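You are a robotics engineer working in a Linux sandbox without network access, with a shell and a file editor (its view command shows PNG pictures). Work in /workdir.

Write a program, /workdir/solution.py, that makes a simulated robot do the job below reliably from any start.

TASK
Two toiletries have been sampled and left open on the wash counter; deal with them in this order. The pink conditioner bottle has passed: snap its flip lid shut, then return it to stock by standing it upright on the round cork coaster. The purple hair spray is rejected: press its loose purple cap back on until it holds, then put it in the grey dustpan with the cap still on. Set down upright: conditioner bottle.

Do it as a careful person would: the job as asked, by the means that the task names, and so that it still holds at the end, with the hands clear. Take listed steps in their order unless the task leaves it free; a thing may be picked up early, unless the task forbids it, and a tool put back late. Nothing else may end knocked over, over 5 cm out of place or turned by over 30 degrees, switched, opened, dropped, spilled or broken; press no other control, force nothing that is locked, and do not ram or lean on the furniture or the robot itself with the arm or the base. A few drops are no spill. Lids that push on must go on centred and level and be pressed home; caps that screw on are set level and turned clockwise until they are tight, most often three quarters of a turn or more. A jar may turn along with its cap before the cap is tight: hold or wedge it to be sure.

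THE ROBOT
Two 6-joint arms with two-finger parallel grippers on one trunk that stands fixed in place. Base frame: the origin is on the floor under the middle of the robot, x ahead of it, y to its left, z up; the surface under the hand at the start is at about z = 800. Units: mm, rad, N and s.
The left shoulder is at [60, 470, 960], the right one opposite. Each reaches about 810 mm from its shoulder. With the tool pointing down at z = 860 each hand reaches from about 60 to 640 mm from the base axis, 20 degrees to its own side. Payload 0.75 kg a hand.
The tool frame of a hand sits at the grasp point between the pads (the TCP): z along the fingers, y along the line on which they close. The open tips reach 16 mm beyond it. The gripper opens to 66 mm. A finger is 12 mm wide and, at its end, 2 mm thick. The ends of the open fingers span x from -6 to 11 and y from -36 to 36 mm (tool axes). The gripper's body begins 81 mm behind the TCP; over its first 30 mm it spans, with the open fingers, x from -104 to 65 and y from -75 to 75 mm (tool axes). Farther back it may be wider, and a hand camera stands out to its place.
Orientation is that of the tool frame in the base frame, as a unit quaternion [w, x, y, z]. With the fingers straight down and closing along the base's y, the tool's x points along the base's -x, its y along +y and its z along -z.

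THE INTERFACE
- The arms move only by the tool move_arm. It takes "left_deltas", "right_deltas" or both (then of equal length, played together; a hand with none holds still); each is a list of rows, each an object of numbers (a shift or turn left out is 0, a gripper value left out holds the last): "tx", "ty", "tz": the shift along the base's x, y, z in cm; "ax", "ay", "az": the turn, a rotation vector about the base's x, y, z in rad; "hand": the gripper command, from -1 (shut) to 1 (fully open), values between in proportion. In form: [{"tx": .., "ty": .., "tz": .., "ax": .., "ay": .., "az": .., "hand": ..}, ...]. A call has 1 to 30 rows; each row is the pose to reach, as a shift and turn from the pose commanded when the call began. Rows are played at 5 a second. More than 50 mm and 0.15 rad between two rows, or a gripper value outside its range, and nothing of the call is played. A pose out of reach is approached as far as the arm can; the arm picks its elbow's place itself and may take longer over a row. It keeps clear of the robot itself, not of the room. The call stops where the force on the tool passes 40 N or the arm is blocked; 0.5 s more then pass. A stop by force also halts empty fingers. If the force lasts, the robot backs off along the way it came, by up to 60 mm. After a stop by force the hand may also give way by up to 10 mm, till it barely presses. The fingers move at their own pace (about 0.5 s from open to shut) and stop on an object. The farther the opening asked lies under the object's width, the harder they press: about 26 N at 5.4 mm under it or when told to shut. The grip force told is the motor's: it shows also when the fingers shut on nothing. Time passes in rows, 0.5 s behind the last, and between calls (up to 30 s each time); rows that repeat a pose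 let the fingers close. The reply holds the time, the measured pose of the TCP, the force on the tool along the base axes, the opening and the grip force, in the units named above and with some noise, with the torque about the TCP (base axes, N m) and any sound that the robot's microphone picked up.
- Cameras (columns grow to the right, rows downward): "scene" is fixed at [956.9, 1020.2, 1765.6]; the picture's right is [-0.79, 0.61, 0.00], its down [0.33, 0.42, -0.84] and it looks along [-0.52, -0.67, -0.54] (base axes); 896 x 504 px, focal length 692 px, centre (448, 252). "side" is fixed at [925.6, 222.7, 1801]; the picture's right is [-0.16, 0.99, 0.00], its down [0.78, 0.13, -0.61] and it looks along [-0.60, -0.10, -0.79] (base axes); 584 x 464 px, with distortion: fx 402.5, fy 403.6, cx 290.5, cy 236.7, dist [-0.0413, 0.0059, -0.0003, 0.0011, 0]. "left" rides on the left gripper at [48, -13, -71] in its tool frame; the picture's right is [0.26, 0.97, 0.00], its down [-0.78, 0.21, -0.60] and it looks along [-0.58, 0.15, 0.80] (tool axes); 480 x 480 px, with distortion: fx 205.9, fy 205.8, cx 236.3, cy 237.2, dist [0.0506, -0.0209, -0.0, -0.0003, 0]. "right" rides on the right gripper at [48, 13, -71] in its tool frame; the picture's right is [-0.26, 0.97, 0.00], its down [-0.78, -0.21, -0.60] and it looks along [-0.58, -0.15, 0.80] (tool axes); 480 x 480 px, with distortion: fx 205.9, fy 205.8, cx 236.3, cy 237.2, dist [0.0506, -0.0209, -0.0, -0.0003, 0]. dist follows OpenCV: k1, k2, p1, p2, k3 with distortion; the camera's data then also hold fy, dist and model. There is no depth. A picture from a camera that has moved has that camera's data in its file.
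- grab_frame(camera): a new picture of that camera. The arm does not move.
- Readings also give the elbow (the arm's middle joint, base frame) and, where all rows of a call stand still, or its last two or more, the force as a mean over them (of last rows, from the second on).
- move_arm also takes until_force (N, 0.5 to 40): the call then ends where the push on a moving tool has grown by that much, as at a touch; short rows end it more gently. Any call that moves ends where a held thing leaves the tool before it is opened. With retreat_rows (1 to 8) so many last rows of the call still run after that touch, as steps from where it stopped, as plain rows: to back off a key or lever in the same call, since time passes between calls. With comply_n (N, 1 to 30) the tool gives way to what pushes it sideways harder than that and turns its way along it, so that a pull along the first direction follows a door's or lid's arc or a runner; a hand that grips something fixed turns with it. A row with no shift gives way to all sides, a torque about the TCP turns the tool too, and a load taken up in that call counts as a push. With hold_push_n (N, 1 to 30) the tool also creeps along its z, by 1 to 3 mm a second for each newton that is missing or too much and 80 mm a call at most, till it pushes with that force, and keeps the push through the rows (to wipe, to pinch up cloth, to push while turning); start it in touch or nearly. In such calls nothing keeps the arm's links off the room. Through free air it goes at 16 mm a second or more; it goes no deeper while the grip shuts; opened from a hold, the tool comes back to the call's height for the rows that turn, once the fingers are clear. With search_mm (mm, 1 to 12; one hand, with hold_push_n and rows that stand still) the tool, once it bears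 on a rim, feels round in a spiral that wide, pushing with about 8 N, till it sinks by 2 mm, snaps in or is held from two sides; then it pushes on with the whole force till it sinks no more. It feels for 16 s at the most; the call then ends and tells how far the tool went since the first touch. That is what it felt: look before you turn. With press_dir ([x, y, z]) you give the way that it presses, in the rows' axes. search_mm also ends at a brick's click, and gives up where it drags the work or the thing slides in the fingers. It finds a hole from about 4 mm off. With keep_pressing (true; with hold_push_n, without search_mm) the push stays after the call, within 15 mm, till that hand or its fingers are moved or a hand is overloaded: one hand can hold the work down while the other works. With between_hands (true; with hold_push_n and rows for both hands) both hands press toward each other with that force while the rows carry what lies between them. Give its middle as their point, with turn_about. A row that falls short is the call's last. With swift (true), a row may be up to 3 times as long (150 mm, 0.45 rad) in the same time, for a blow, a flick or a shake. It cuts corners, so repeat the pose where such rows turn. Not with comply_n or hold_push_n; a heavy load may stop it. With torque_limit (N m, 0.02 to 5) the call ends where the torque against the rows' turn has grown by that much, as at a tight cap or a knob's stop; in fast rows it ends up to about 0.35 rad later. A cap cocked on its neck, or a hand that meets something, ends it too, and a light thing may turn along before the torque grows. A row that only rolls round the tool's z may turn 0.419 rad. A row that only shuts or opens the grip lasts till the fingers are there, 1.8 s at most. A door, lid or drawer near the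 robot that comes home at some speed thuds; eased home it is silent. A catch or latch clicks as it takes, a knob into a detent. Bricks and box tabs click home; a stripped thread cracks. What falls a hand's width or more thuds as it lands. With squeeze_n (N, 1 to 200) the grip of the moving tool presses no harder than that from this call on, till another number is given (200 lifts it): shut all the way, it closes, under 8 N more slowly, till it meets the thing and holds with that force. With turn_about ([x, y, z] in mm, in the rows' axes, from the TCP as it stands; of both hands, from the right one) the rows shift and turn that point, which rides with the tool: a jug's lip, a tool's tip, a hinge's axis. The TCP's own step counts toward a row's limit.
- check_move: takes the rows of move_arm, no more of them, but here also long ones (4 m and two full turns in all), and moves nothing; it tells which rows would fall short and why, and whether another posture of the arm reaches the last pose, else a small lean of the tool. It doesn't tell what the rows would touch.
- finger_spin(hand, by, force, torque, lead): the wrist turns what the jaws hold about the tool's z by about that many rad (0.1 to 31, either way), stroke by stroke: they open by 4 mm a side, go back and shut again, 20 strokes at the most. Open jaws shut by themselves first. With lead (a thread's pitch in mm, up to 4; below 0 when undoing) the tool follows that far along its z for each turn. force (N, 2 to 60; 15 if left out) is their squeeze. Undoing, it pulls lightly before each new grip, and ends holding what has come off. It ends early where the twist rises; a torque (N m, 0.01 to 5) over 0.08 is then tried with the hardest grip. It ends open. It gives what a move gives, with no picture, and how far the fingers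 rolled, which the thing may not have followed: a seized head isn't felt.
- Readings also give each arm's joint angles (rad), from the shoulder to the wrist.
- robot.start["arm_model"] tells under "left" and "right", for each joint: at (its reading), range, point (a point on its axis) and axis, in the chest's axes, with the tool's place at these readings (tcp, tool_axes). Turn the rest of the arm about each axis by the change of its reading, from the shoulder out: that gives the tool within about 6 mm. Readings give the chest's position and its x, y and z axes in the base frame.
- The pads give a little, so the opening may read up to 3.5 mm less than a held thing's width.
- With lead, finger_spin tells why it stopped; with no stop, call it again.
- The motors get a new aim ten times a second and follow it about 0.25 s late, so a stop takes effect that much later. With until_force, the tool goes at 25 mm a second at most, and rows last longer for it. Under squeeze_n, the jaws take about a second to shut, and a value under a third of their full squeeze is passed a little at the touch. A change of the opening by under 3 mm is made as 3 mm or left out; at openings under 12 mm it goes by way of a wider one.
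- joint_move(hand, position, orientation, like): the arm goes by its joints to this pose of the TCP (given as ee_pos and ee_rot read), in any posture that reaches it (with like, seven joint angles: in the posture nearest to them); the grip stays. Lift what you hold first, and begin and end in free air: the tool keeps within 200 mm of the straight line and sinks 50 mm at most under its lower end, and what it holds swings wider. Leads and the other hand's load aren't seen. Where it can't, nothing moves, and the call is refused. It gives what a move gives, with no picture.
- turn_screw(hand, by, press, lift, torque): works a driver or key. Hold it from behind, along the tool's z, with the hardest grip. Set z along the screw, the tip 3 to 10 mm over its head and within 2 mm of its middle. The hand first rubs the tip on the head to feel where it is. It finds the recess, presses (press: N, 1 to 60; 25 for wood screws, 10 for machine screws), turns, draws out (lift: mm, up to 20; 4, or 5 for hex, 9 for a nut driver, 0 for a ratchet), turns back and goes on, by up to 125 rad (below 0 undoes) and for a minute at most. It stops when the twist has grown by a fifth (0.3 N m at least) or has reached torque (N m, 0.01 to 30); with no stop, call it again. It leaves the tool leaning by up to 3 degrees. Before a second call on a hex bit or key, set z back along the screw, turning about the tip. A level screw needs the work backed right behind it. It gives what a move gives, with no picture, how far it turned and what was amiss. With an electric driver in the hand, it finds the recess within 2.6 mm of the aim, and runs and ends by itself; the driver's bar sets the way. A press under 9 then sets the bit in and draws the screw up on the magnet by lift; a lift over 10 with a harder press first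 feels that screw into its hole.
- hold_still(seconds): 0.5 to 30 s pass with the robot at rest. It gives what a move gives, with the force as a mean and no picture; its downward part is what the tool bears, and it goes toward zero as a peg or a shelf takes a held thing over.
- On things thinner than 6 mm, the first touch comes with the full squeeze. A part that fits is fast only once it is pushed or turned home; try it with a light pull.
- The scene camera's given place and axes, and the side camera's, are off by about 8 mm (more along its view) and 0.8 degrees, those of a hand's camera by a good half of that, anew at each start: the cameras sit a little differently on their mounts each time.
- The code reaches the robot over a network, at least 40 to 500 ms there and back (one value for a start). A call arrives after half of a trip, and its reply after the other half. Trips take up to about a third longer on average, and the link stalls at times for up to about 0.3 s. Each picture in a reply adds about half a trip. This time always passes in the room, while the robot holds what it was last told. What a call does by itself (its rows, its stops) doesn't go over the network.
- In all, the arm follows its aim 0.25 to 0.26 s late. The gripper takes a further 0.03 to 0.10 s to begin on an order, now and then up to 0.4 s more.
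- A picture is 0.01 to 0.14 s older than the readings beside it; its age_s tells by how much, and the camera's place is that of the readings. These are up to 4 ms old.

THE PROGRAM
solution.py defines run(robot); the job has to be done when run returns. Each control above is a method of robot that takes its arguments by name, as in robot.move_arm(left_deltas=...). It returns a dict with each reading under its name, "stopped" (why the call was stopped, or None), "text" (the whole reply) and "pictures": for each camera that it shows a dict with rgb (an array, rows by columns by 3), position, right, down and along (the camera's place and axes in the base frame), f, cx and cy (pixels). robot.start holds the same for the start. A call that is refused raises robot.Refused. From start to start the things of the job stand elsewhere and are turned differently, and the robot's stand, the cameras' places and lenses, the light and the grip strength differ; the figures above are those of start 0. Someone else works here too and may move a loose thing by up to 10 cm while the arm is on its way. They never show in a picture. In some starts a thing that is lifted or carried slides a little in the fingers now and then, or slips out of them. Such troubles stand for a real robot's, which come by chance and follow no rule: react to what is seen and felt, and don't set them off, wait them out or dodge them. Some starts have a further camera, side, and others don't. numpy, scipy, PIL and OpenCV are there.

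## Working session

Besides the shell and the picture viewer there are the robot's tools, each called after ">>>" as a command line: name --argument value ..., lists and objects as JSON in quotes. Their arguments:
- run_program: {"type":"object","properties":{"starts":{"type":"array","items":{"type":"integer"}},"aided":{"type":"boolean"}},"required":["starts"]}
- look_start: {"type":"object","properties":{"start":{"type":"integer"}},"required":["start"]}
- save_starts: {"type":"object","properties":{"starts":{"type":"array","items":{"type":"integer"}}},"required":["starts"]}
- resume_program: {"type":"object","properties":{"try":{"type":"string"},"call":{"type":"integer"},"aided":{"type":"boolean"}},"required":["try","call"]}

Start 0 reads:
clock: 0.0
left_ee_pos: [284.5, 619.0, 1132.2]
left_ee_rot: [-0.013, -0.001, 1.0, -0.007]
left_force: [0.0, 0.5, 0.2]
left_moment: [-0.02, 0.0, -0.04]
left_opening: 66.0
left_gripper_force: 0.1
left_joint angles: [-0.585, -0.253, 0.0, 1.599, -0.003, 1.824, -0.583]
left_elbow: [46.1, 460.0, 1264.9]
right_ee_pos: [287.3, -207.1, 1175.7]
right_ee_rot: [-0.004, -0.001, 1.0, -0.004]
right_force: [-0.7, 0.9, -0.5]
right_moment: [0.02, -0.03, -0.02]
right_opening: 66.0
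right_gripper_force: 0.0
right_joint angles: [0.859, 0.049, 0.0, 1.115, 0.0, 1.99, 0.855]
right_elbow: [108.0, -414.1, 1257.0]
chest position: [-0.0, -0.1, 959.9]
chest axes: [[1.0, 0.0, 0.0], [0.0, 1.0, 0.0], [0.0, 0.0, 1.0]]
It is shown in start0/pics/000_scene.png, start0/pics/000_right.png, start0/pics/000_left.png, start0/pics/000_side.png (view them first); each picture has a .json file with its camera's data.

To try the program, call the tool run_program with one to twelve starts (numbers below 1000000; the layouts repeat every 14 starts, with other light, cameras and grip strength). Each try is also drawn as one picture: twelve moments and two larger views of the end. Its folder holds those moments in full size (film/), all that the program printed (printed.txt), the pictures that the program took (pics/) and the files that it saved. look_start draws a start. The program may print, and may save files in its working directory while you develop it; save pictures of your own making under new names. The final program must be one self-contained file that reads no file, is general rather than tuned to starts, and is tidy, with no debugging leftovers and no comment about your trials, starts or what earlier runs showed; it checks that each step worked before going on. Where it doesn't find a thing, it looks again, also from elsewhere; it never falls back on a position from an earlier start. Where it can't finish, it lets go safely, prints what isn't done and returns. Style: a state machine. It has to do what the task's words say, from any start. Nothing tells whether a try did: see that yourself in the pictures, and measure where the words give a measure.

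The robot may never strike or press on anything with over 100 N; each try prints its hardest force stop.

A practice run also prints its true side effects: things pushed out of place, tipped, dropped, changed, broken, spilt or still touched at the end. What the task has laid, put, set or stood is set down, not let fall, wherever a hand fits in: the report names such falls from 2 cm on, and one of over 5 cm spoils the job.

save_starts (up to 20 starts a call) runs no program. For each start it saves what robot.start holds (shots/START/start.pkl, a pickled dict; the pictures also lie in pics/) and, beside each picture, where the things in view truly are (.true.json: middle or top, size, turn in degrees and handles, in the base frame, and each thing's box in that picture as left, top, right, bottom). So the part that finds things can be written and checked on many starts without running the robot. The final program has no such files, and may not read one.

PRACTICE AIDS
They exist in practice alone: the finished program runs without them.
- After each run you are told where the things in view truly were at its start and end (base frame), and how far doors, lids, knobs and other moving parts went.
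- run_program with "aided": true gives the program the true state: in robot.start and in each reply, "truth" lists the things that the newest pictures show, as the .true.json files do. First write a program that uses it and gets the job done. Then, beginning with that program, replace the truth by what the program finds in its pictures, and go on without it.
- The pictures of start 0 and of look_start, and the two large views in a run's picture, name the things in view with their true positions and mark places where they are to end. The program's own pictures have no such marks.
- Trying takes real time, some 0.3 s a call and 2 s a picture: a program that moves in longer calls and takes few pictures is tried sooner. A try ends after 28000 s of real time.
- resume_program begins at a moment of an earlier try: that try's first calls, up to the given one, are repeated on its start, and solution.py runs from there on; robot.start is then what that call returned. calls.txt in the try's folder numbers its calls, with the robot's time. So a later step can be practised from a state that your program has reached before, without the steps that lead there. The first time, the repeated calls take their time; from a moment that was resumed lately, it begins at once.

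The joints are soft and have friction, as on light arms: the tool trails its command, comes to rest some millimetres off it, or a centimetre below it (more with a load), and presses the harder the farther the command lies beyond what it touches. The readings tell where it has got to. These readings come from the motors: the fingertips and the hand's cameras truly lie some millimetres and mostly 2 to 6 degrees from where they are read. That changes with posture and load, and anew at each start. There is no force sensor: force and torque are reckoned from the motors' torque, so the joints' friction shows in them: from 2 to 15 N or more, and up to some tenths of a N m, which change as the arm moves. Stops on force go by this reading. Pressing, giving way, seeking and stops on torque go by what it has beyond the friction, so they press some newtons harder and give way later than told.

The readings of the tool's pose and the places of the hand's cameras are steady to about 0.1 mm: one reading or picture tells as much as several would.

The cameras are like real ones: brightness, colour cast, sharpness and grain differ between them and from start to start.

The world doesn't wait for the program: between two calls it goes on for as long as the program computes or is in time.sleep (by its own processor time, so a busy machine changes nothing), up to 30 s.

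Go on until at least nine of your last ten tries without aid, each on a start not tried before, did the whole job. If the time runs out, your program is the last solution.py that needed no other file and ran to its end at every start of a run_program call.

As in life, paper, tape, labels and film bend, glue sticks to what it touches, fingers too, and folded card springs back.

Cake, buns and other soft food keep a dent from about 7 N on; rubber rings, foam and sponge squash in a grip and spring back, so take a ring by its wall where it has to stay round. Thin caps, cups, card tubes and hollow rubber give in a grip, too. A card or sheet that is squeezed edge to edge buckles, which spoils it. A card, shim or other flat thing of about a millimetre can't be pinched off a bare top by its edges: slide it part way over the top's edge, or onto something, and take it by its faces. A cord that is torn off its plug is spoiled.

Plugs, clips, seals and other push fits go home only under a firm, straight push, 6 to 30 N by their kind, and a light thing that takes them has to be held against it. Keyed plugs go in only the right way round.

```bash
cd /workdir; ls -laR . | head -50; cat start0/pics/*.json; nproc; free -g; python3 -V; pip list 2>/dev/null
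```

```text
.:
total 16
drwxr-xr-x  4 agent agent 4096 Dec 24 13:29 .
drwxr-xr-x 22 root  root  4096 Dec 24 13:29 ..
drwxr-xr-x  2 agent agent 4096 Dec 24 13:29 pics
drwxr-xr-x  3 agent agent 4096 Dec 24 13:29 start0

./pics:
total 8
drwxr-xr-x 2 agent agent 4096 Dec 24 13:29 .
drwxr-xr-x 4 agent agent 4096 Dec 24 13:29 ..

./start0:
total 12
drwxr-xr-x 3 agent agent 4096 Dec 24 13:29 .
drwxr-xr-x 4 agent agent 4096 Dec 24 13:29 ..
drwxr-xr-x 2 agent agent 4096 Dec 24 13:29 pics

./start0/pics:
total 1480
drwxr-xr-x 2 agent agent   4096 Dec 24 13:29 .
drwxr-xr-x 3 agent agent   4096 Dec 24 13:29 ..
-rw-r--r-- 1 agent agent    273 Jan  1  1970 000_left.json
-rw-r--r-- 1 agent agent 250503 Jan  1  1970 000_left.png
-rw-r--r-- 1 agent agent    276 Jan  1  1970 000_right.json
-rw-r--r-- 1 agent agent 260325 Jan  1  1970 000_right.png
-rw-r--r-- 1 agent agent    195 Jan  1  1970 000_scene.json
-rw-r--r-- 1 agent agent 596936 Jan  1  1970 000_scene.png
-rw-r--r-- 1 agent agent    274 Jan  1  1970 000_side.json
-rw-r--r-- 1 agent agent 374429 Jan  1  1970 000_side.png
{"position": [239.2, 607.2, 1204.0], "right": [-0.2588, 0.9659, -0.0092], "down": [0.7906, 0.2172, 0.5725], "along": [0.555, 0.1409, -0.8199], "f": 205.9, "cx": 236.3, "cy": 237.2, "fy": 205.8, "dist": [0.0506, -0.0209, -0.0, -0.0003, 0], "model": "radial", "age_s": 0.122}{"position": [239.6, -194.7, 1246.7], "right": [0.2543, 0.9671, -0.0125], "down": [0.7803, -0.1975, 0.5934], "along": [0.5714, -0.1606, -0.8048], "f": 205.9, "cx": 236.3, "cy": 237.2, "fy": 205.8, "dist": [0.0506, -0.0209, -0.0, -0.0003, 0], "model": "radial", "age_s": 0.116}{"position": [956.9, 1020.2, 1765.6], "right": [-0.7899, 0.6133, 0.0], "down": [0.3287, 0.4234, -0.8442], "along": [-0.5177, -0.6668, -0.536], "f": 692.4, "cx": 448.0, "cy":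 252.0, "age_s": 0.14}{"position": [925.6, 222.7, 1801.0], "right": [-0.1625, 0.9867, 0.0], "down": [0.7833, 0.129, -0.6082], "along": [-0.6001, -0.0988, -0.7938], "f": 402.5, "cx": 290.5, "cy": 236.7, "fy": 403.6, "dist": [-0.0413, 0.0059, -0.0003, 0.0011, 0], "model": "radial", "age_s": 0.121}2
               total        used        free      shared  buff/cache   available
Mem:               3           0           3           0           0           3
Swap:              0           0           0
Python 3.13.15
```

View /workdir/start0/pics/000_scene.png

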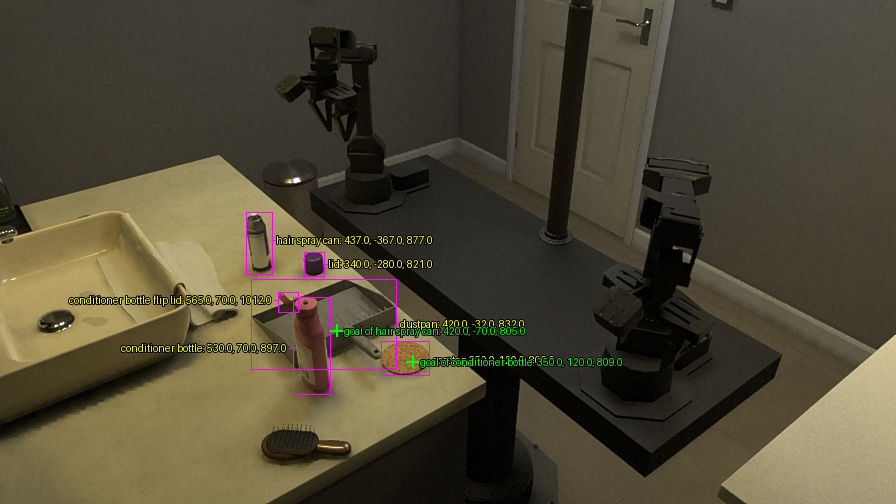

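View /workdir/start0/pics/000_right.png

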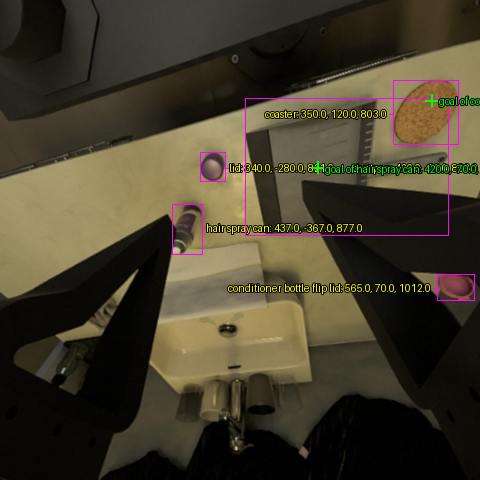

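View /workdir/start0/pics/000_left.png

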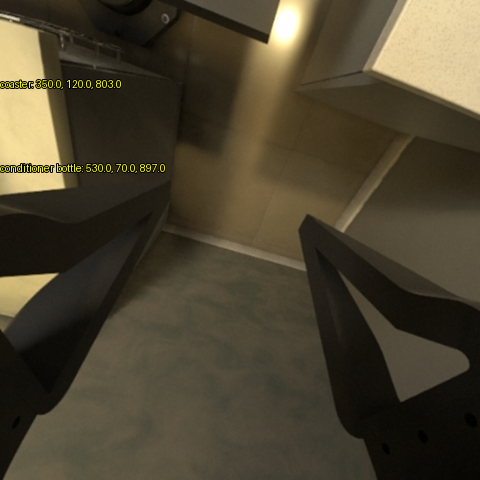

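View /workdir/start0/pics/000_side.png

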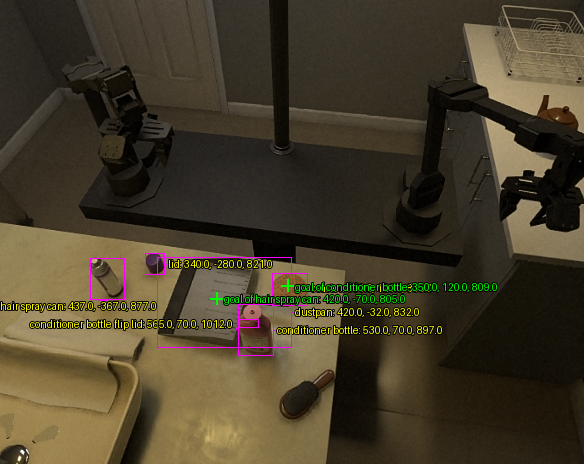

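>>> save_starts --starts '[0,1,2,3,4,5,6,7,8,9,10,11,12,13,14,15,16,17,18,19]'

```text
shots/0: start.pkl, pics/000_scene.true.json, pics/000_right.true.json, pics/000_left.true.json, pics/000_side.true.json
shots/1: start.pkl, pics/000_scene.true.json, pics/000_right.true.json, pics/000_left.true.json, pics/000_side.true.json
shots/2: start.pkl, pics/000_scene.true.json, pics/000_right.true.json, pics/000_left.true.json, pics/000_side.true.json
shots/3: start.pkl, pics/000_scene.true.json, pics/000_right.true.json, pics/000_left.true.json, pics/000_side.true.json
shots/4: start.pkl, pics/000_scene.true.json, pics/000_right.true.json, pics/000_left.true.json, pics/000_side.true.json
shots/5: start.pkl, pics/000_scene.true.json, pics/000_right.true.json, pics/000_left.true.json, pics/000_side.true.json
shots/6: start.pkl, pics/000_scene.true.json, pics/000_right.true.json, pics/000_left.true.json, pics/000_side.true.json
shots/7: start.pkl, pics/000_scene.true.json, pics/000_right.true.json, pics/000_left.true.json, pics/000_side.true.json
shots/8: start.pkl, pics/000_scene.true.json, pics/000_right.true.json, pics/000_left.true.json, pics/000_side.true.json
shots/9: start.pkl, pics/000_scene.true.json, pics/000_right.true.json, pics/000_left.true.json, pics/000_side.true.json
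shots/10: start.pkl, pics/000_scene.true.json, pics/000_right.true.json, pics/000_left.true.json, pics/000_side.true.json
shots/11: start.pkl, pics/000_scene.true.json, pics/000_right.true.json, pics/000_left.true.json, pics/000_side.true.json
shots/12: start.pkl, pics/000_scene.true.json, pics/000_right.true.json, pics/000_left.true.json, pics/000_side.true.json
shots/13: start.pkl, pics/000_scene.true.json, pics/000_right.true.json, pics/000_left.true.json, pics/000_side.true.json
shots/14: start.pkl, pics/000_scene.true.json, pics/000_right.true.json, pics/000_left.true.json, pics/000_side.true.json
shots/15: start.pkl, pics/000_scene.true.json, pics/000_right.true.json, pics/000_left.true.json, pics/000_side.true.json
shots/16: start.pkl, pics/000_scene.true.json, pics/000_right.true.json, pics/000_left.true.json, pics/000_side.true.json
shots/17: start.pkl, pics/000_scene.true.json, pics/000_right.true.json, pics/000_left.true.json, pics/000_side.true.json
shots/18: start.pkl, pics/000_scene.true.json, pics/000_right.true.json, pics/000_left.true.json, pics/000_side.true.json
shots/19: start.pkl, pics/000_scene.true.json, pics/000_right.true.json, pics/000_left.true.json, pics/000_side.true.json
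```

```bash
cd /workdir; ls -R shots/0; cat shots/0/pics/000_scene.true.json; echo; python3 -c "
import pickle
d=pickle.load(open('shots/0/start.pkl','rb'))
for k,v in d.items():
    if k=='pictures':
        for c,p in v.items(): print(c,{a:(b if a!='rgb' else b.shape) for a,b in p.items()})
    else: print(k,v)
"; python3 -c "
import numpy,scipy,cv2,PIL
print(numpy.__version__,scipy.__version__,cv2.__version__,PIL.__version__)
import matplotlib"; python3 -c "import sklearn"; python3 -c "import torch"; which gcc
```

```text
shots/0:
pics
start.pkl

shots/0/pics:
000_left.json
000_left.png
000_left.true.json
000_right.json
000_right.png
000_right.true.json
000_scene.json
000_scene.png
000_scene.true.json
000_side.json
000_side.png
000_side.true.json
{"time_s": 0.0, "things": [{"name": "conditioner bottle flip lid", "centre": [565.0, 70.0, 1012.0], "handles": [[572.0, 70.0, 1033.0]], "moves": "turns", "axis": [0.0, 1.0, 0.0], "pivot": [551.0, 70.0, 996.0], "now": 120.0, "shut_open": [0.0, 150.0], "box": [278, 292, 298, 312]}, {"name": "conditioner bottle", "centre": [530.0, 70.0, 897.0], "size": [76.0, 44.0, 195.0], "yaw": -90.0, "tilt": 0, "foot_top_z": [800.0, 995.0], "box": [293, 297, 330, 394]}, {"name": "coaster", "centre": [350.0, 120.0, 803.0], "size": [100.0, 100.0, 6.0], "yaw": -90.0, "tilt": 0, "foot_top_z": [800.0, 806.0], "box": [381, 341, 429, 375]}, {"name": "hair spray can", "centre": [437.0, -367.0, 877.0], "size": [48.0, 48.0, 154.0], "yaw": -88.0, "tilt": 0, "foot_top_z": [800.0, 954.0], "box": [246, 212, 272, 274]}, {"name": "dustpan", "top": [420.0, -70.0, 805.0], "size": [143.0, 202.0], "yaw": -90.0}, {"name": "lid", "centre": [340.0, -280.0, 821.0], "size": [48.0, 48.0, 43.0], "yaw": -90.0, "tilt": 0, "foot_top_z": [800.0, 843.0], "box": [304, 252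, 324, 276]}, {"name": "dustpan", "centre": [420.0, -32.0, 832.0], "size": [343.0, 245.0, 64.0], "yaw": -90.0, "tilt": 0, "foot_top_z": [800.0, 864.0], "handles": [[420.0, 87.0, 849.0]], "box": [251, 279, 396, 369]}]}
stopped None
text clock: 0.0
left_ee_pos: [284.5, 619.0, 1132.2]
left_ee_rot: [-0.013, -0.001, 1.0, -0.007]
left_force: [0.0, 0.5, 0.2]
left_moment: [-0.02, 0.0, -0.04]
left_opening: 66.0
left_gripper_force: 0.1
left_joint angles: [-0.585, -0.253, 0.0, 1.599, -0.003, 1.824, -0.583]
left_elbow: [46.1, 460.0, 1264.9]
right_ee_pos: [287.3, -207.1, 1175.7]
right_ee_rot: [-0.004, -0.001, 1.0, -0.004]
right_force: [-0.7, 0.9, -0.5]
right_moment: [0.02, -0.03, -0.02]
right_opening: 66.0
right_gripper_force: 0.0
right_joint angles: [0.859, 0.049, 0.0, 1.115, 0.0, 1.99, 0.855]
right_elbow: [108.0, -414.1, 1257.0]
chest position: [-0.0, -0.1, 959.9]
chest axes: [[1.0, 0.0, 0.0], [0.0, 1.0, 0.0], [0.0, 0.0, 1.0]]
clock 0.0
left_ee_pos [284.5, 619.0, 1132.2]
left_ee_rot [-0.013, -0.001, 1.0, -0.007]
left_force [0.0, 0.5, 0.2]
left_moment [-0.02, 0.0, -0.04]
left_opening 66.0
left_gripper_force 0.1
left_joint angles [-0.585, -0.253, 0.0, 1.599, -0.003, 1.824, -0.583]
left_elbow [46.1, 460.0, 1264.9]
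right_ee_pos [287.3, -207.1, 1175.7]
right_ee_rot [-0.004, -0.001, 1.0, -0.004]
right_force [-0.7, 0.9, -0.5]
right_moment [0.02, -0.03, -0.02]
right_opening 66.0
right_gripper_force 0.0
right_joint angles [0.859, 0.049, 0.0, 1.115, 0.0, 1.99, 0.855]
right_elbow [108.0, -414.1, 1257.0]
chest position [-0.0, -0.1, 959.9]
chest axes [[1.0, 0.0, 0.0], [0.0, 1.0, 0.0], [0.0, 0.0, 1.0]]
scene {'position': array([ 956.9, 1020.2, 1765.6]), 'right': array([-0.7899,  0.6133,  0.    ]), 'down': array([ 0.3287,  0.4234, -0.8442]), 'along': array([-0.5177, -0.6668, -0.536 ]), 'f': 692.4, 'cx': 448.0, 'cy': 252.0, 'age_s': 0.14, 'rgb': (504, 896, 3)}
right {'position': array([ 239.6, -194.7, 1246.7]), 'right': array([ 0.2543,  0.9671, -0.0125]), 'down': array([ 0.7803, -0.1975,  0.5934]), 'along': array([ 0.5714, -0.1606, -0.8048]), 'f': 205.9, 'cx': 236.3, 'cy': 237.2, 'fy': 205.8, 'dist': array([ 0.0506, -0.0209, -0.    , -0.0003,  0.    ]), 'model': 'radial', 'age_s': 0.116, 'rgb': (480, 480, 3)}
left {'position': array([ 239.2,  607.2, 1204. ]), 'right': array([-0.2588,  0.9659, -0.0092]), 'down': array([0.7906, 0.2172, 0.5725]), 'along': array([ 0.555 ,  0.1409, -0.8199]), 'f': 205.9, 'cx': 236.3, 'cy': 237.2, 'fy': 205.8, 'dist': array([ 0.0506, -0.0209, -0.    , -0.0003,  0.    ]), 'model': 'radial', 'age_s': 0.122, 'rgb': (480, 480, 3)}
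side {'position': array([ 925.6,  222.7, 1801. ]), 'right': array([-0.1625,  0.9867,  0.    ]), 'down': array([ 0.7833,  0.129 , -0.6082]), 'along': array([-0.6001, -0.0988, -0.7938]), 'f': 402.5, 'cx': 290.5, 'cy': 236.7, 'fy': 403.6, 'dist': array([-0.0413,  0.0059, -0.0003,  0.0011,  0.    ]), 'model': 'radial', 'age_s': 0.121, 'rgb': (464, 584, 3)}
arm_model {'left': {'at': [-0.58416, -0.25255, 0.0, 1.59907, -0.00279, 1.82474, -0.58294], 'range': [[-3.05433, 3.05433], [-1.81514, 1.22173], [0.0, 0.0], [0.03491, 3.10669], [-3.05433, 3.05433], [-1.8326, 2.19911], [-3.05433, 3.05433]], 'point': [[60.0, 470.0, -48.1], [60.0, 470.0, 0.0], [60.0, 470.0, 0.0], [45.6, 460.5, 305.4], [208.2, 568.0, 349.8], [289.6, 621.8, 372.1], [286.8, 620.3, 267.4]], 'axis': [[0.0, 0.0, -1.0], [-0.5514, 0.8342, 0.0], [0.0, 0.0, 0.0], [-0.5514, 0.8342, 0.0], [-0.8133, -0.5376, -0.2224], [-0.552, 0.8339, 0.0028], [0.0262, 0.014, 0.9996]], 'slides': [False, False, False, False, False, False, False], 'tcp': [284.4, 619.0, 172.4], 'tool_axes': [[-0.9997, -0.0025, 0.0255], [-0.0029, 0.9999, -0.0139], [-0.0255, -0.014, -0.9996]]}, 'right': {'at': [0.858, 0.04869, 0.0, 1.11527, -0.00035, 1.9888, 0.85556], 'range': [[-3.05433, 3.05433], [-1.81514, 1.22173], [0.0, 0.0], [0.03491, 3.10669], [-3.05433, 3.05433], [-1.8326, 2.19911], [-3.05433, 3.05433]], 'point': [[60.0, -470.0, -48.0], [60.0, -470.0, 0.0], [60.0, -470.0, 0.0], [108.5, -413.9, 296.7], [228.6, -275.0, 375.9], [288.6, -205.5, 415.5], [287.9, -206.4, 310.7]], 'axis': [[0.0, 0.0, 1.0], [-0.7566, 0.6539, 0.0], [0.0, 0.0, 0.0], [-0.7566, 0.6539, 0.0], [0.6005, 0.6948, 0.3957], [-0.7565, 0.654, -0.0003], [-0.0071, -0.0087, -0.9999]], 'slides': [False, False, False, False, False, False, False], 'tcp': [287.3, -207.2, 215.7], 'tool_axes': [[-1.0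, -0.0016, 0.0063], [-0.0017, 1.0, -0.0087], [-0.0063, -0.0087, -0.9999]]}}
2.3.5 1.16.1 4.12.0 12.3.0Traceback (most recent call last):
  File "<string>", line 4, in <module>
    import matplotlib
ModuleNotFoundError: No module named 'matplotlib'
Traceback (most recent call last):
  File "<string>", line 1, in <module>
    import sklearn
ModuleNotFoundError: No module named 'sklearn'
Traceback (most recent call last):
  File "<string>", line 1, in <module>
    import torch
ModuleNotFoundError: No module named 'torch'
which: no gcc in (/usr/local/sbin:/usr/local/bin:/usr/sbin:/usr/bin:/sbin:/bin)
```

```bash
cd /workdir; mkdir -p dev; cat > dev/truth.py <<'E'
import json,glob,pickle,sys,os
def truth(s):
    out={}
    for f in sorted(glob.glob(f'/workdir/shots/{s}/pics/*.true.json')):
        for t in json.load(open(f))['things']:
            n=t['name']+('_top' if 'top' in t else '')
            out.setdefault(n,t)
    return out
if __name__=='__main__':
  for s in range(20):
    T=truth(s); d=pickle.load(open(f'/workdir/shots/{s}/start.pkl','rb'))
    print('==',s,list(d['pictures']),d['left_ee_pos'],d['right_ee_pos'],d['pictures']['scene']['position'],d['pictures']['scene']['f'], d['chest position'])
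    for n,t in sorted(T.items()):
        print('   ',n,{k:v for k,v in t.items() if k not in('name','box','tilt','moves')})
E
python3 dev/truth.py
```

```text
== 0 ['scene', 'right', 'left', 'side'] [284.5, 619.0, 1132.2] [287.3, -207.1, 1175.7] [ 956.9 1020.2 1765.6] 692.4 [-0.0, -0.1, 959.9]
    coaster {'centre': [350.0, 120.0, 803.0], 'size': [100.0, 100.0, 6.0], 'yaw': -90.0, 'foot_top_z': [800.0, 806.0]}
    conditioner bottle {'centre': [530.0, 70.0, 897.0], 'size': [76.0, 44.0, 195.0], 'yaw': -90.0, 'foot_top_z': [800.0, 995.0]}
    conditioner bottle flip lid {'centre': [565.0, 70.0, 1012.0], 'handles': [[572.0, 70.0, 1033.0]], 'axis': [0.0, 1.0, 0.0], 'pivot': [551.0, 70.0, 996.0], 'now': 120.0, 'shut_open': [0.0, 150.0]}
    dustpan {'centre': [420.0, -32.0, 832.0], 'size': [343.0, 245.0, 64.0], 'yaw': -90.0, 'foot_top_z': [800.0, 864.0], 'handles': [[420.0, 87.0, 849.0]]}
    dustpan_top {'top': [420.0, -70.0, 805.0], 'size': [143.0, 202.0], 'yaw': -90.0}
    hair spray can {'centre': [437.0, -367.0, 877.0], 'size': [48.0, 48.0, 154.0], 'yaw': -88.0, 'foot_top_z': [800.0, 954.0]}
    lid {'centre': [340.0, -280.0, 821.0], 'size': [48.0, 48.0, 43.0], 'yaw': -90.0, 'foot_top_z': [800.0, 843.0]}
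== 1 ['scene', 'right', 'left', 'side'] [373.1, 661.2, 1124.5] [309.8, -172.2, 1140.1] [ 287.5  885.5 1673. ] 692.4 [-0.2, 0.1, 960.0]
    coaster {'centre': [300.0, 120.0, 803.0], 'size': [100.0, 100.0, 6.0], 'yaw': -90.0, 'foot_top_z': [800.0, 806.0]}
    conditioner bottle {'centre': [480.0, 70.0, 897.0], 'size': [76.0, 44.0, 195.0], 'yaw': -90.0, 'foot_top_z': [800.0, 995.0]}
    conditioner bottle flip lid {'centre': [515.0, 70.0, 1012.0], 'handles': [[522.0, 70.0, 1033.0]], 'axis': [0.0, 1.0, 0.0], 'pivot': [501.0, 70.0, 996.0], 'now': 120.0, 'shut_open': [0.0, 150.0]}
    dustpan {'centre': [370.0, -32.0, 832.0], 'size': [343.0, 245.0, 64.0], 'yaw': -90.0, 'foot_top_z': [800.0, 864.0], 'handles': [[370.0, 87.0, 849.0]]}
    dustpan_top {'top': [370.0, -70.0, 805.0], 'size': [143.0, 202.0], 'yaw': -90.0}
    hair spray can {'centre': [295.0, -378.0, 877.0], 'size': [48.0, 48.0, 154.0], 'yaw': 127.0, 'foot_top_z': [800.0, 954.0]}
    lid {'centre': [290.0, -280.0, 821.0], 'size': [48.0, 48.0, 43.0], 'yaw': -90.0, 'foot_top_z': [800.0, 843.0]}
== 2 ['scene', 'right', 'left', 'side'] [335.0, 305.4, 1140.9] [300.3, -469.7, 1158.2] [ 844.7 -552.7 1634.9] 692.4 [0.1, -0.1, 960.0]
    coaster {'centre': [350.0, 320.0, 803.0], 'size': [100.0, 100.0, 6.0], 'yaw': -90.0, 'foot_top_z': [800.0, 806.0]}
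    conditioner bottle {'centre': [530.0, 270.0, 897.0], 'size': [76.0, 44.0, 195.0], 'yaw': -90.0, 'foot_top_z': [800.0, 995.0]}
    conditioner bottle flip lid {'centre': [565.0, 270.0, 1012.0], 'handles': [[572.0, 270.0, 1033.0]], 'axis': [0.0, 1.0, 0.0], 'pivot': [551.0, 270.0, 996.0], 'now': 120.0, 'shut_open': [0.0, 150.0]}
    dustpan {'centre': [420.0, 168.0, 832.0], 'size': [343.0, 245.0, 64.0], 'yaw': -90.0, 'foot_top_z': [800.0, 864.0], 'handles': [[420.0, 287.0, 849.0]]}
    dustpan_top {'top': [420.0, 130.0, 805.0], 'size': [143.0, 202.0], 'yaw': -90.0}
    hair spray can {'centre': [442.0, -159.0, 877.0], 'size': [48.0, 48.0, 154.0], 'yaw': 61.0, 'foot_top_z': [800.0, 954.0]}
== 3 ['scene', 'right', 'left', 'side'] [285.2, 617.7, 1129.9] [297.2, -192.0, 1140.5] [ 381.2  678.1 1832.9] 692.4 [-0.1, 0.0, 960.0]
    coaster {'centre': [300.0, 120.0, 803.0], 'size': [100.0, 100.0, 6.0], 'yaw': -90.0, 'foot_top_z': [800.0, 806.0]}
    conditioner bottle {'centre': [480.0, 70.0, 897.0], 'size': [76.0, 44.0, 195.0], 'yaw': -90.0, 'foot_top_z': [800.0, 995.0]}
    conditioner bottle flip lid {'centre': [515.0, 70.0, 1012.0], 'handles': [[522.0, 70.0, 1033.0]], 'axis': [0.0, 1.0, 0.0], 'pivot': [501.0, 70.0, 996.0], 'now': 120.0, 'shut_open': [0.0, 150.0]}
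    dustpan {'centre': [370.0, -32.0, 832.0], 'size': [343.0, 245.0, 64.0], 'yaw': -90.0, 'foot_top_z': [800.0, 864.0], 'handles': [[370.0, 87.0, 849.0]]}
    dustpan_top {'top': [370.0, -70.0, 805.0], 'size': [143.0, 202.0], 'yaw': -90.0}
    hair spray can {'centre': [417.0, -340.0, 877.0], 'size': [48.0, 48.0, 154.0], 'yaw': 152.0, 'foot_top_z': [800.0, 954.0]}
    lid {'centre': [290.0, -280.0, 821.0], 'size': [48.0, 48.0, 43.0], 'yaw': -90.0, 'foot_top_z': [800.0, 843.0]}
== 4 ['scene', 'right', 'left', 'side'] [257.9, 652.3, 1133.0] [261.4, -125.2, 1139.5] [ 311.1  944.5 1573.7] 692.4 [0.0, -0.0, 960.1]
    coaster {'centre': [350.0, 170.0, 803.0], 'size': [100.0, 100.0, 6.0], 'yaw': -90.0, 'foot_top_z': [800.0, 806.0]}
    conditioner bottle {'centre': [530.0, 120.0, 897.0], 'size': [76.0, 44.0, 195.0], 'yaw': -90.0, 'foot_top_z': [800.0, 995.0]}
    conditioner bottle flip lid {'centre': [565.0, 120.0, 1012.0], 'handles': [[572.0, 120.0, 1033.0]], 'axis': [0.0, 1.0, 0.0], 'pivot': [551.0, 120.0, 996.0], 'now': 120.0, 'shut_open': [0.0, 150.0]}
    dustpan {'centre': [420.0, 18.0, 832.0], 'size': [343.0, 245.0, 64.0], 'yaw': -90.0, 'foot_top_z': [800.0, 864.0], 'handles': [[420.0, 136.0, 849.0]]}
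    dustpan_top {'top': [420.0, -20.0, 805.0], 'size': [143.0, 202.0], 'yaw': -90.0}
    hair spray can {'centre': [418.0, -204.0, 877.0], 'size': [48.0, 48.0, 154.0], 'yaw': -2.0, 'foot_top_z': [800.0, 954.0]}
    lid {'centre': [340.0, -230.0, 821.0], 'size': [48.0, 48.0, 43.0], 'yaw': -90.0, 'foot_top_z': [800.0, 843.0]}
== 5 ['scene', 'right', 'left', 'side'] [284.0, 618.8, 1131.9] [282.1, -214.5, 1140.7] [ 350.3  848.5 1670. ] 692.4 [-0.0, -0.0, 959.8]
    coaster {'centre': [350.0, 120.0, 803.0], 'size': [100.0, 100.0, 6.0], 'yaw': -90.0, 'foot_top_z': [800.0, 806.0]}
    conditioner bottle {'centre': [530.0, 70.0, 897.0], 'size': [76.0, 44.0, 195.0], 'yaw': -90.0, 'foot_top_z': [800.0, 995.0]}
    conditioner bottle flip lid {'centre': [565.0, 70.0, 1012.0], 'handles': [[572.0, 70.0, 1033.0]], 'axis': [0.0, 1.0, 0.0], 'pivot': [551.0, 70.0, 996.0], 'now': 120.0, 'shut_open': [0.0, 150.0]}
    dustpan {'centre': [420.0, -32.0, 832.0], 'size': [343.0, 245.0, 64.0], 'yaw': -90.0, 'foot_top_z': [800.0, 864.0], 'handles': [[420.0, 87.0, 849.0]]}
    dustpan_top {'top': [420.0, -70.0, 805.0], 'size': [143.0, 202.0], 'yaw': -90.0}
    hair spray can {'centre': [422.0, -358.0, 877.0], 'size': [48.0, 48.0, 154.0], 'yaw': -20.0, 'foot_top_z': [800.0, 954.0]}
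    lid {'centre': [340.0, -280.0, 821.0], 'size': [48.0, 48.0, 43.0], 'yaw': -90.0, 'foot_top_z': [800.0, 843.0]}
== 6 ['scene', 'right', 'left', 'side'] [310.3, 171.3, 1139.9] [268.8, -109.9, 1139.9] [-212.4  443.3 1515.5] 572.1 [-0.0, 0.0, 960.0]
    coaster {'centre': [300.0, 220.0, 803.0], 'size': [100.0, 100.0, 6.0], 'yaw': -90.0, 'foot_top_z': [800.0, 806.0]}
    conditioner bottle {'centre': [480.0, 170.0, 897.0], 'size': [76.0, 44.0, 195.0], 'yaw': -90.0, 'foot_top_z': [800.0, 995.0]}
    conditioner bottle flip lid {'centre': [515.0, 170.0, 1012.0], 'handles': [[522.0, 170.0, 1033.0]], 'axis': [0.0, 1.0, 0.0], 'pivot': [501.0, 170.0, 996.0], 'now': 120.0, 'shut_open': [0.0, 150.0]}
    dustpan {'centre': [370.0, 68.0, 832.0], 'size': [343.0, 245.0, 64.0], 'yaw': -90.0, 'foot_top_z': [800.0, 864.0], 'handles': [[370.0, 187.0, 849.0]]}
    dustpan_top {'top': [370.0, 30.0, 805.0], 'size': [143.0, 202.0], 'yaw': -90.0}
    hair spray can {'centre': [410.0, -209.0, 877.0], 'size': [48.0, 48.0, 154.0], 'yaw': 58.0, 'foot_top_z': [800.0, 954.0]}
    hairbrush {'centre': [576.0, 313.0, 820.0], 'size': [159.0, 66.0, 40.0], 'yaw': -42.0, 'foot_top_z': [798.0, 842.0], 'handles': [[540.0, 344.0, 809.0]]}
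    lid {'centre': [290.0, -180.0, 821.0], 'size': [48.0, 48.0, 43.0], 'yaw': -90.0, 'foot_top_z': [800.0, 843.0]}
== 7 ['scene', 'right', 'left', 'side'] [271.0, 636.9, 1130.8] [262.3, -123.3, 1139.9] [ 509.6  692.4 1795.6] 692.4 [-0.1, -0.2, 960.0]
    coaster {'centre': [300.0, 170.0, 803.0], 'size': [100.0, 100.0, 6.0], 'yaw': -90.0, 'foot_top_z': [800.0, 806.0]}
    conditioner bottle {'centre': [480.0, 120.0, 897.0], 'size': [76.0, 44.0, 195.0], 'yaw': -90.0, 'foot_top_z': [800.0, 995.0]}
    conditioner bottle flip lid {'centre': [515.0, 120.0, 1012.0], 'handles': [[522.0, 120.0, 1033.0]], 'axis': [0.0, 1.0, 0.0], 'pivot': [501.0, 120.0, 996.0], 'now': 120.0, 'shut_open': [0.0, 150.0]}
    dustpan {'centre': [370.0, 18.0, 832.0], 'size': [343.0, 245.0, 64.0], 'yaw': -90.0, 'foot_top_z': [800.0, 864.0], 'handles': [[370.0, 137.0, 849.0]]}
    dustpan_top {'top': [370.0, -20.0, 805.0], 'size': [143.0, 202.0], 'yaw': -90.0}
    hair spray can {'centre': [369.0, -343.0, 877.0], 'size': [48.0, 48.0, 154.0], 'yaw': -137.0, 'foot_top_z': [800.0, 954.0]}
    lid {'centre': [290.0, -230.0, 821.0], 'size': [48.0, 48.0, 43.0], 'yaw': -90.0, 'foot_top_z': [800.0, 843.0]}
== 8 ['scene', 'right', 'left', 'side'] [372.8, 662.3, 1127.7] [301.9, -184.7, 1140.5] [ 809.8 1115.  1810.4] 692.4 [-0.1, -0.2, 960.0]
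    coaster {'centre': [300.0, 120.0, 803.0], 'size': [100.0, 100.0, 6.0], 'yaw': -90.0, 'foot_top_z': [800.0, 806.0]}
    conditioner bottle {'centre': [480.0, 70.0, 897.0], 'size': [76.0, 44.0, 195.0], 'yaw': -90.0, 'foot_top_z': [800.0, 995.0]}
    conditioner bottle flip lid {'centre': [515.0, 70.0, 1012.0], 'handles': [[522.0, 70.0, 1033.0]], 'axis': [0.0, 1.0, 0.0], 'pivot': [501.0, 70.0, 996.0], 'now': 120.0, 'shut_open': [0.0, 150.0]}
    dustpan {'centre': [370.0, -32.0, 832.0], 'size': [343.0, 245.0, 64.0], 'yaw': -90.0, 'foot_top_z': [800.0, 864.0], 'handles': [[370.0, 87.0, 849.0]]}
    dustpan_top {'top': [370.0, -70.0, 805.0], 'size': [143.0, 202.0], 'yaw': -90.0}
    hair spray can {'centre': [414.0, -394.0, 877.0], 'size': [48.0, 48.0, 154.0], 'yaw': 173.0, 'foot_top_z': [800.0, 954.0]}
    lid {'centre': [290.0, -280.0, 821.0], 'size': [48.0, 48.0, 43.0], 'yaw': -90.0, 'foot_top_z': [800.0, 843.0]}
== 9 ['scene', 'right', 'left', 'side'] [265.6, 643.2, 1130.3] [305.8, -178.7, 1139.7] [  54.6  780.9 1720.2] 516.6 [-0.1, 0.1, 960.0]
    coaster {'centre': [350.0, 170.0, 803.0], 'size': [100.0, 100.0, 6.0], 'yaw': -90.0, 'foot_top_z': [800.0, 806.0]}
    conditioner bottle {'centre': [530.0, 120.0, 897.0], 'size': [76.0, 44.0, 195.0], 'yaw': -90.0, 'foot_top_z': [800.0, 995.0]}
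    conditioner bottle flip lid {'centre': [565.0, 120.0, 1012.0], 'handles': [[572.0, 120.0, 1033.0]], 'axis': [0.0, 1.0, 0.0], 'pivot': [551.0, 120.0, 996.0], 'now': 120.0, 'shut_open': [0.0, 150.0]}
    dustpan {'centre': [420.0, 18.0, 832.0], 'size': [343.0, 245.0, 64.0], 'yaw': -90.0, 'foot_top_z': [800.0, 864.0], 'handles': [[420.0, 137.0, 849.0]]}
    dustpan_top {'top': [420.0, -20.0, 805.0], 'size': [143.0, 202.0], 'yaw': -90.0}
    hair spray can {'centre': [479.0, -303.0, 877.0], 'size': [48.0, 48.0, 154.0], 'yaw': 177.0, 'foot_top_z': [800.0, 954.0]}
    lid {'centre': [340.0, -230.0, 821.0], 'size': [48.0, 48.0, 43.0], 'yaw': -90.0, 'foot_top_z': [800.0, 843.0]}
== 10 ['scene', 'right', 'left', 'side'] [216.1, 689.5, 1161.6] [300.5, -470.5, 1158.3] [ 358.8  960.6 1633.9] 543.2 [-0.0, -0.3, 959.8]
    coaster {'centre': [300.0, 270.0, 803.0], 'size': [100.0, 100.0, 6.0], 'yaw': -90.0, 'foot_top_z': [800.0, 806.0]}
    conditioner bottle {'centre': [480.0, 220.0, 897.0], 'size': [76.0, 44.0, 195.0], 'yaw': -90.0, 'foot_top_z': [800.0, 995.0]}
    conditioner bottle flip lid {'centre': [515.0, 220.0, 1012.0], 'handles': [[522.0, 220.0, 1033.0]], 'axis': [0.0, 1.0, 0.0], 'pivot': [501.0, 220.0, 996.0], 'now': 120.0, 'shut_open': [0.0, 150.0]}
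    dustpan_top {'top': [370.0, 80.0, 805.0], 'size': [143.0, 202.0], 'yaw': -90.0}
    hair spray can {'centre': [373.0, -170.0, 877.0], 'size': [48.0, 48.0, 154.0], 'yaw': -39.0, 'foot_top_z': [800.0, 954.0]}
== 11 ['scene', 'right', 'left', 'side'] [269.5, 638.5, 1131.7] [256.6, -134.1, 1140.1] [ -71.9  711.1 1710.5] 564.0 [0.1, -0.2, 960.2]
    coaster {'centre': [350.0, 170.0, 803.0], 'size': [100.0, 100.0, 6.0], 'yaw': -90.0, 'foot_top_z': [800.0, 806.0]}
    conditioner bottle {'centre': [530.0, 120.0, 897.0], 'size': [76.0, 44.0, 195.0], 'yaw': -90.0, 'foot_top_z': [800.0, 995.0]}
    conditioner bottle flip lid {'centre': [565.0, 120.0, 1012.0], 'handles': [[572.0, 120.0, 1033.0]], 'axis': [0.0, 1.0, 0.0], 'pivot': [551.0, 120.0, 996.0], 'now': 120.0, 'shut_open': [0.0, 150.0]}
    dustpan {'centre': [420.0, 18.0, 832.0], 'size': [343.0, 245.0, 64.0], 'yaw': -90.0, 'foot_top_z': [800.0, 864.0], 'handles': [[420.0, 137.0, 849.0]]}
    dustpan_top {'top': [420.0, -20.0, 805.0], 'size': [143.0, 202.0], 'yaw': -90.0}
    hair spray can {'centre': [424.0, -344.0, 877.0], 'size': [48.0, 48.0, 154.0], 'yaw': -33.0, 'foot_top_z': [800.0, 954.0]}
    lid {'centre': [340.0, -230.0, 821.0], 'size': [48.0, 48.0, 43.0], 'yaw': -90.0, 'foot_top_z': [800.0, 843.0]}
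== 12 ['scene', 'right', 'left', 'side'] [245.0, 664.5, 1131.7] [263.8, -120.7, 1139.4] [ 281.6  766.8 1782.4] 692.4 [-0.0, -0.2, 959.8]
    coaster {'centre': [300.0, 220.0, 803.0], 'size': [100.0, 100.0, 6.0], 'yaw': -90.0, 'foot_top_z': [800.0, 806.0]}
    conditioner bottle {'centre': [480.0, 170.0, 897.0], 'size': [76.0, 44.0, 195.0], 'yaw': -90.0, 'foot_top_z': [800.0, 995.0]}
    conditioner bottle flip lid {'centre': [515.0, 170.0, 1012.0], 'handles': [[522.0, 170.0, 1033.0]], 'axis': [0.0, 1.0, 0.0], 'pivot': [501.0, 170.0, 996.0], 'now': 120.0, 'shut_open': [0.0, 150.0]}
    dustpan {'centre': [370.0, 68.0, 832.0], 'size': [343.0, 245.0, 64.0], 'yaw': -90.0, 'foot_top_z': [800.0, 864.0], 'handles': [[370.0, 187.0, 849.0]]}
    dustpan_top {'top': [370.0, 30.0, 805.0], 'size': [143.0, 202.0], 'yaw': -90.0}
    hair spray can {'centre': [377.0, -263.0, 877.0], 'size': [48.0, 48.0, 154.0], 'yaw': 76.0, 'foot_top_z': [800.0, 954.0]}
    lid {'centre': [290.0, -180.0, 821.0], 'size': [48.0, 48.0, 43.0], 'yaw': -90.0, 'foot_top_z': [800.0, 843.0]}
== 13 ['scene', 'right', 'left', 'side'] [267.8, 640.9, 1130.7] [265.7, -116.2, 1139.8] [ 239.4  757.1 1771.6] 692.4 [0.0, -0.0, 960.0]
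    coaster {'centre': [300.0, 170.0, 803.0], 'size': [100.0, 100.0, 6.0], 'yaw': -90.0, 'foot_top_z': [800.0, 806.0]}
    conditioner bottle {'centre': [480.0, 120.0, 897.0], 'size': [76.0, 44.0, 195.0], 'yaw': -90.0, 'foot_top_z': [800.0, 995.0]}
    conditioner bottle flip lid {'centre': [515.0, 120.0, 1012.0], 'handles': [[522.0, 120.0, 1033.0]], 'axis': [0.0, 1.0, 0.0], 'pivot': [501.0, 120.0, 996.0], 'now': 120.0, 'shut_open': [0.0, 150.0]}
    dustpan {'centre': [370.0, 18.0, 832.0], 'size': [343.0, 245.0, 64.0], 'yaw': -90.0, 'foot_top_z': [800.0, 864.0], 'handles': [[370.0, 136.0, 849.0]]}
    dustpan_top {'top': [370.0, -20.0, 805.0], 'size': [143.0, 202.0], 'yaw': -90.0}
    hair spray can {'centre': [352.0, -313.0, 877.0], 'size': [48.0, 48.0, 154.0], 'yaw': -155.0, 'foot_top_z': [800.0, 954.0]}
    lid {'centre': [290.0, -230.0, 821.0], 'size': [48.0, 48.0, 43.0], 'yaw': -90.0, 'foot_top_z': [800.0, 843.0]}
== 14 ['scene', 'right', 'left', 'side'] [397.0, 470.3, 1136.9] [284.7, -211.0, 1140.0] [ 696.2  631.1 1612.2] 692.4 [0.1, -0.0, 960.0]
    coaster {'centre': [350.0, 120.0, 803.0], 'size': [100.0, 100.0, 6.0], 'yaw': -90.0, 'foot_top_z': [800.0, 806.0]}
    conditioner bottle {'centre': [530.0, 70.0, 897.0], 'size': [76.0, 44.0, 195.0], 'yaw': -90.0, 'foot_top_z': [800.0, 995.0]}
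    conditioner bottle flip lid {'centre': [565.0, 70.0, 1012.0], 'handles': [[572.0, 70.0, 1033.0]], 'axis': [0.0, 1.0, 0.0], 'pivot': [551.0, 70.0, 996.0], 'now': 120.0, 'shut_open': [0.0, 150.0]}
    dustpan {'centre': [420.0, -32.0, 832.0], 'size': [343.0, 245.0, 64.0], 'yaw': -90.0, 'foot_top_z': [800.0, 864.0], 'handles': [[420.0, 87.0, 849.0]]}
    dustpan_top {'top': [420.0, -70.0, 805.0], 'size': [143.0, 202.0], 'yaw': -90.0}
    hair spray can {'centre': [437.0, -367.0, 877.0], 'size': [48.0, 48.0, 154.0], 'yaw': -88.0, 'foot_top_z': [800.0, 954.0]}
    lid {'centre': [340.0, -280.0, 821.0], 'size': [48.0, 48.0, 43.0], 'yaw': -90.0, 'foot_top_z': [800.0, 843.0]}
== 15 ['scene', 'right', 'left', 'side'] [300.5, 469.6, 1164.7] [280.5, -216.7, 1167.9] [ 560.4  729.8 1534.2] 692.4 [-0.0, 0.2, 960.1]
    coaster {'centre': [300.0, 120.0, 803.0], 'size': [100.0, 100.0, 6.0], 'yaw': -90.0, 'foot_top_z': [800.0, 806.0]}
    conditioner bottle {'centre': [480.0, 70.0, 897.0], 'size': [76.0, 44.0, 195.0], 'yaw': -90.0, 'foot_top_z': [800.0, 995.0]}
    conditioner bottle flip lid {'centre': [515.0, 70.0, 1012.0], 'handles': [[522.0, 70.0, 1033.0]], 'axis': [0.0, 1.0, 0.0], 'pivot': [501.0, 70.0, 996.0], 'now': 120.0, 'shut_open': [0.0, 150.0]}
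    dustpan {'centre': [370.0, -32.0, 832.0], 'size': [343.0, 245.0, 64.0], 'yaw': -90.0, 'foot_top_z': [800.0, 864.0], 'handles': [[370.0, 86.0, 849.0]]}
    dustpan_top {'top': [370.0, -70.0, 805.0], 'size': [143.0, 202.0], 'yaw': -90.0}
    hair spray can {'centre': [295.0, -378.0, 877.0], 'size': [48.0, 48.0, 154.0], 'yaw': 127.0, 'foot_top_z': [800.0, 954.0]}
    lid {'centre': [290.0, -280.0, 821.0], 'size': [48.0, 48.0, 43.0], 'yaw': -90.0, 'foot_top_z': [800.0, 843.0]}
== 16 ['scene', 'right', 'left', 'side'] [202.4, 698.8, 1133.9] [300.5, -469.7, 1158.5] [ 658.6  891.1 1661.2] 692.4 [0.1, 0.0, 960.0]
    coaster {'centre': [350.0, 320.0, 803.0], 'size': [100.0, 100.0, 6.0], 'yaw': -90.0, 'foot_top_z': [800.0, 806.0]}
    conditioner bottle {'centre': [530.0, 270.0, 897.0], 'size': [76.0, 44.0, 195.0], 'yaw': -90.0, 'foot_top_z': [800.0, 995.0]}
    conditioner bottle flip lid {'centre': [565.0, 270.0, 1012.0], 'handles': [[572.0, 270.0, 1033.0]], 'axis': [0.0, 1.0, 0.0], 'pivot': [551.0, 270.0, 996.0], 'now': 120.0, 'shut_open': [0.0, 150.0]}
    dustpan_top {'top': [420.0, 130.0, 805.0], 'size': [143.0, 202.0], 'yaw': -90.0}
    hair spray can {'centre': [442.0, -159.0, 877.0], 'size': [48.0, 48.0, 154.0], 'yaw': 61.0, 'foot_top_z': [800.0, 954.0]}
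== 17 ['scene', 'right', 'left', 'side'] [396.9, 469.4, 1133.7] [293.8, -196.9, 1140.2] [-1206.4 -1120.8  2055.4] 692.4 [0.1, 0.0, 959.9]
    coaster {'centre': [300.0, 120.0, 803.0], 'size': [100.0, 100.0, 6.0], 'yaw': -90.0, 'foot_top_z': [800.0, 806.0]}
    conditioner bottle {'centre': [480.0, 70.0, 897.0], 'size': [76.0, 44.0, 195.0], 'yaw': -90.0, 'foot_top_z': [800.0, 995.0]}
    conditioner bottle flip lid {'centre': [515.0, 70.0, 1012.0], 'handles': [[522.0, 70.0, 1033.0]], 'axis': [0.0, 1.0, 0.0], 'pivot': [501.0, 70.0, 996.0], 'now': 120.0, 'shut_open': [0.0, 150.0]}
    dustpan {'centre': [370.0, -32.0, 832.0], 'size': [343.0, 245.0, 64.0], 'yaw': -90.0, 'foot_top_z': [800.0, 864.0], 'handles': [[370.0, 86.0, 849.0]]}
    dustpan_top {'top': [370.0, -70.0, 805.0], 'size': [143.0, 202.0], 'yaw': -90.0}
    hair spray can {'centre': [417.0, -340.0, 877.0], 'size': [48.0, 48.0, 154.0], 'yaw': 152.0, 'foot_top_z': [800.0, 954.0]}
    lid {'centre': [290.0, -280.0, 821.0], 'size': [48.0, 48.0, 43.0], 'yaw': -90.0, 'foot_top_z': [800.0, 843.0]}
== 18 ['scene', 'right', 'left', 'side'] [257.6, 652.2, 1133.6] [269.1, -108.6, 1139.1] [ 449.1  886.9 1635.1] 602.6 [0.2, -0.1, 959.9]
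    coaster {'centre': [350.0, 170.0, 803.0], 'size': [100.0, 100.0, 6.0], 'yaw': -90.0, 'foot_top_z': [800.0, 806.0]}
    conditioner bottle {'centre': [530.0, 120.0, 897.0], 'size': [76.0, 44.0, 195.0], 'yaw': -90.0, 'foot_top_z': [800.0, 995.0]}
    conditioner bottle flip lid {'centre': [565.0, 120.0, 1012.0], 'handles': [[572.0, 120.0, 1033.0]], 'axis': [0.0, 1.0, 0.0], 'pivot': [551.0, 120.0, 996.0], 'now': 120.0, 'shut_open': [0.0, 150.0]}
    dustpan {'centre': [420.0, 18.0, 832.0], 'size': [343.0, 245.0, 64.0], 'yaw': -90.0, 'foot_top_z': [800.0, 864.0], 'handles': [[420.0, 137.0, 849.0]]}
    dustpan_top {'top': [420.0, -20.0, 805.0], 'size': [143.0, 202.0], 'yaw': -90.0}
    hair spray can {'centre': [418.0, -204.0, 877.0], 'size': [48.0, 48.0, 154.0], 'yaw': -2.0, 'foot_top_z': [800.0, 954.0]}
    lid {'centre': [340.0, -230.0, 821.0], 'size': [48.0, 48.0, 43.0], 'yaw': -90.0, 'foot_top_z': [800.0, 843.0]}
== 19 ['scene', 'right', 'left', 'side'] [284.0, 618.6, 1132.0] [256.6, -135.3, 1139.8] [ 469.4 -525.4 1752.5] 539.5 [0.1, -0.1, 959.9]
    coaster {'centre': [350.0, 120.0, 803.0], 'size': [100.0, 100.0, 6.0], 'yaw': -90.0, 'foot_top_z': [800.0, 806.0]}
    conditioner bottle {'centre': [530.0, 70.0, 897.0], 'size': [76.0, 44.0, 195.0], 'yaw': -90.0, 'foot_top_z': [800.0, 995.0]}
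    conditioner bottle flip lid {'centre': [565.0, 70.0, 1012.0], 'handles': [[572.0, 70.0, 1033.0]], 'axis': [0.0, 1.0, 0.0], 'pivot': [551.0, 70.0, 996.0], 'now': 120.0, 'shut_open': [0.0, 150.0]}
    dustpan {'centre': [420.0, -32.0, 832.0], 'size': [343.0, 245.0, 64.0], 'yaw': -90.0, 'foot_top_z': [800.0, 864.0], 'handles': [[420.0, 86.0, 849.0]]}
    dustpan_top {'top': [420.0, -70.0, 805.0], 'size': [143.0, 202.0], 'yaw': -90.0}
    hair spray can {'centre': [422.0, -358.0, 877.0], 'size': [48.0, 48.0, 154.0], 'yaw': -20.0, 'foot_top_z': [800.0, 954.0]}
    lid {'centre': [340.0, -280.0, 821.0], 'size': [48.0, 48.0, 43.0], 'yaw': -90.0, 'foot_top_z': [800.0, 843.0]}
```

```bash
cd /workdir; python3 -c "
import pickle,numpy as np
from PIL import Image
for g,rng in enumerate([range(0,6),range(6,12),range(12,18)]):
    ims=[pickle.load(open(f'shots/{s}/start.pkl','rb'))['pictures']['scene']['rgb'] for s in rng]
    Image.fromarray(np.vstack([np.hstack(ims[i:i+2]) for i in range(0,6,2)])).save(f'dev/m{g}.png')
"
```

```text
(no output)
```

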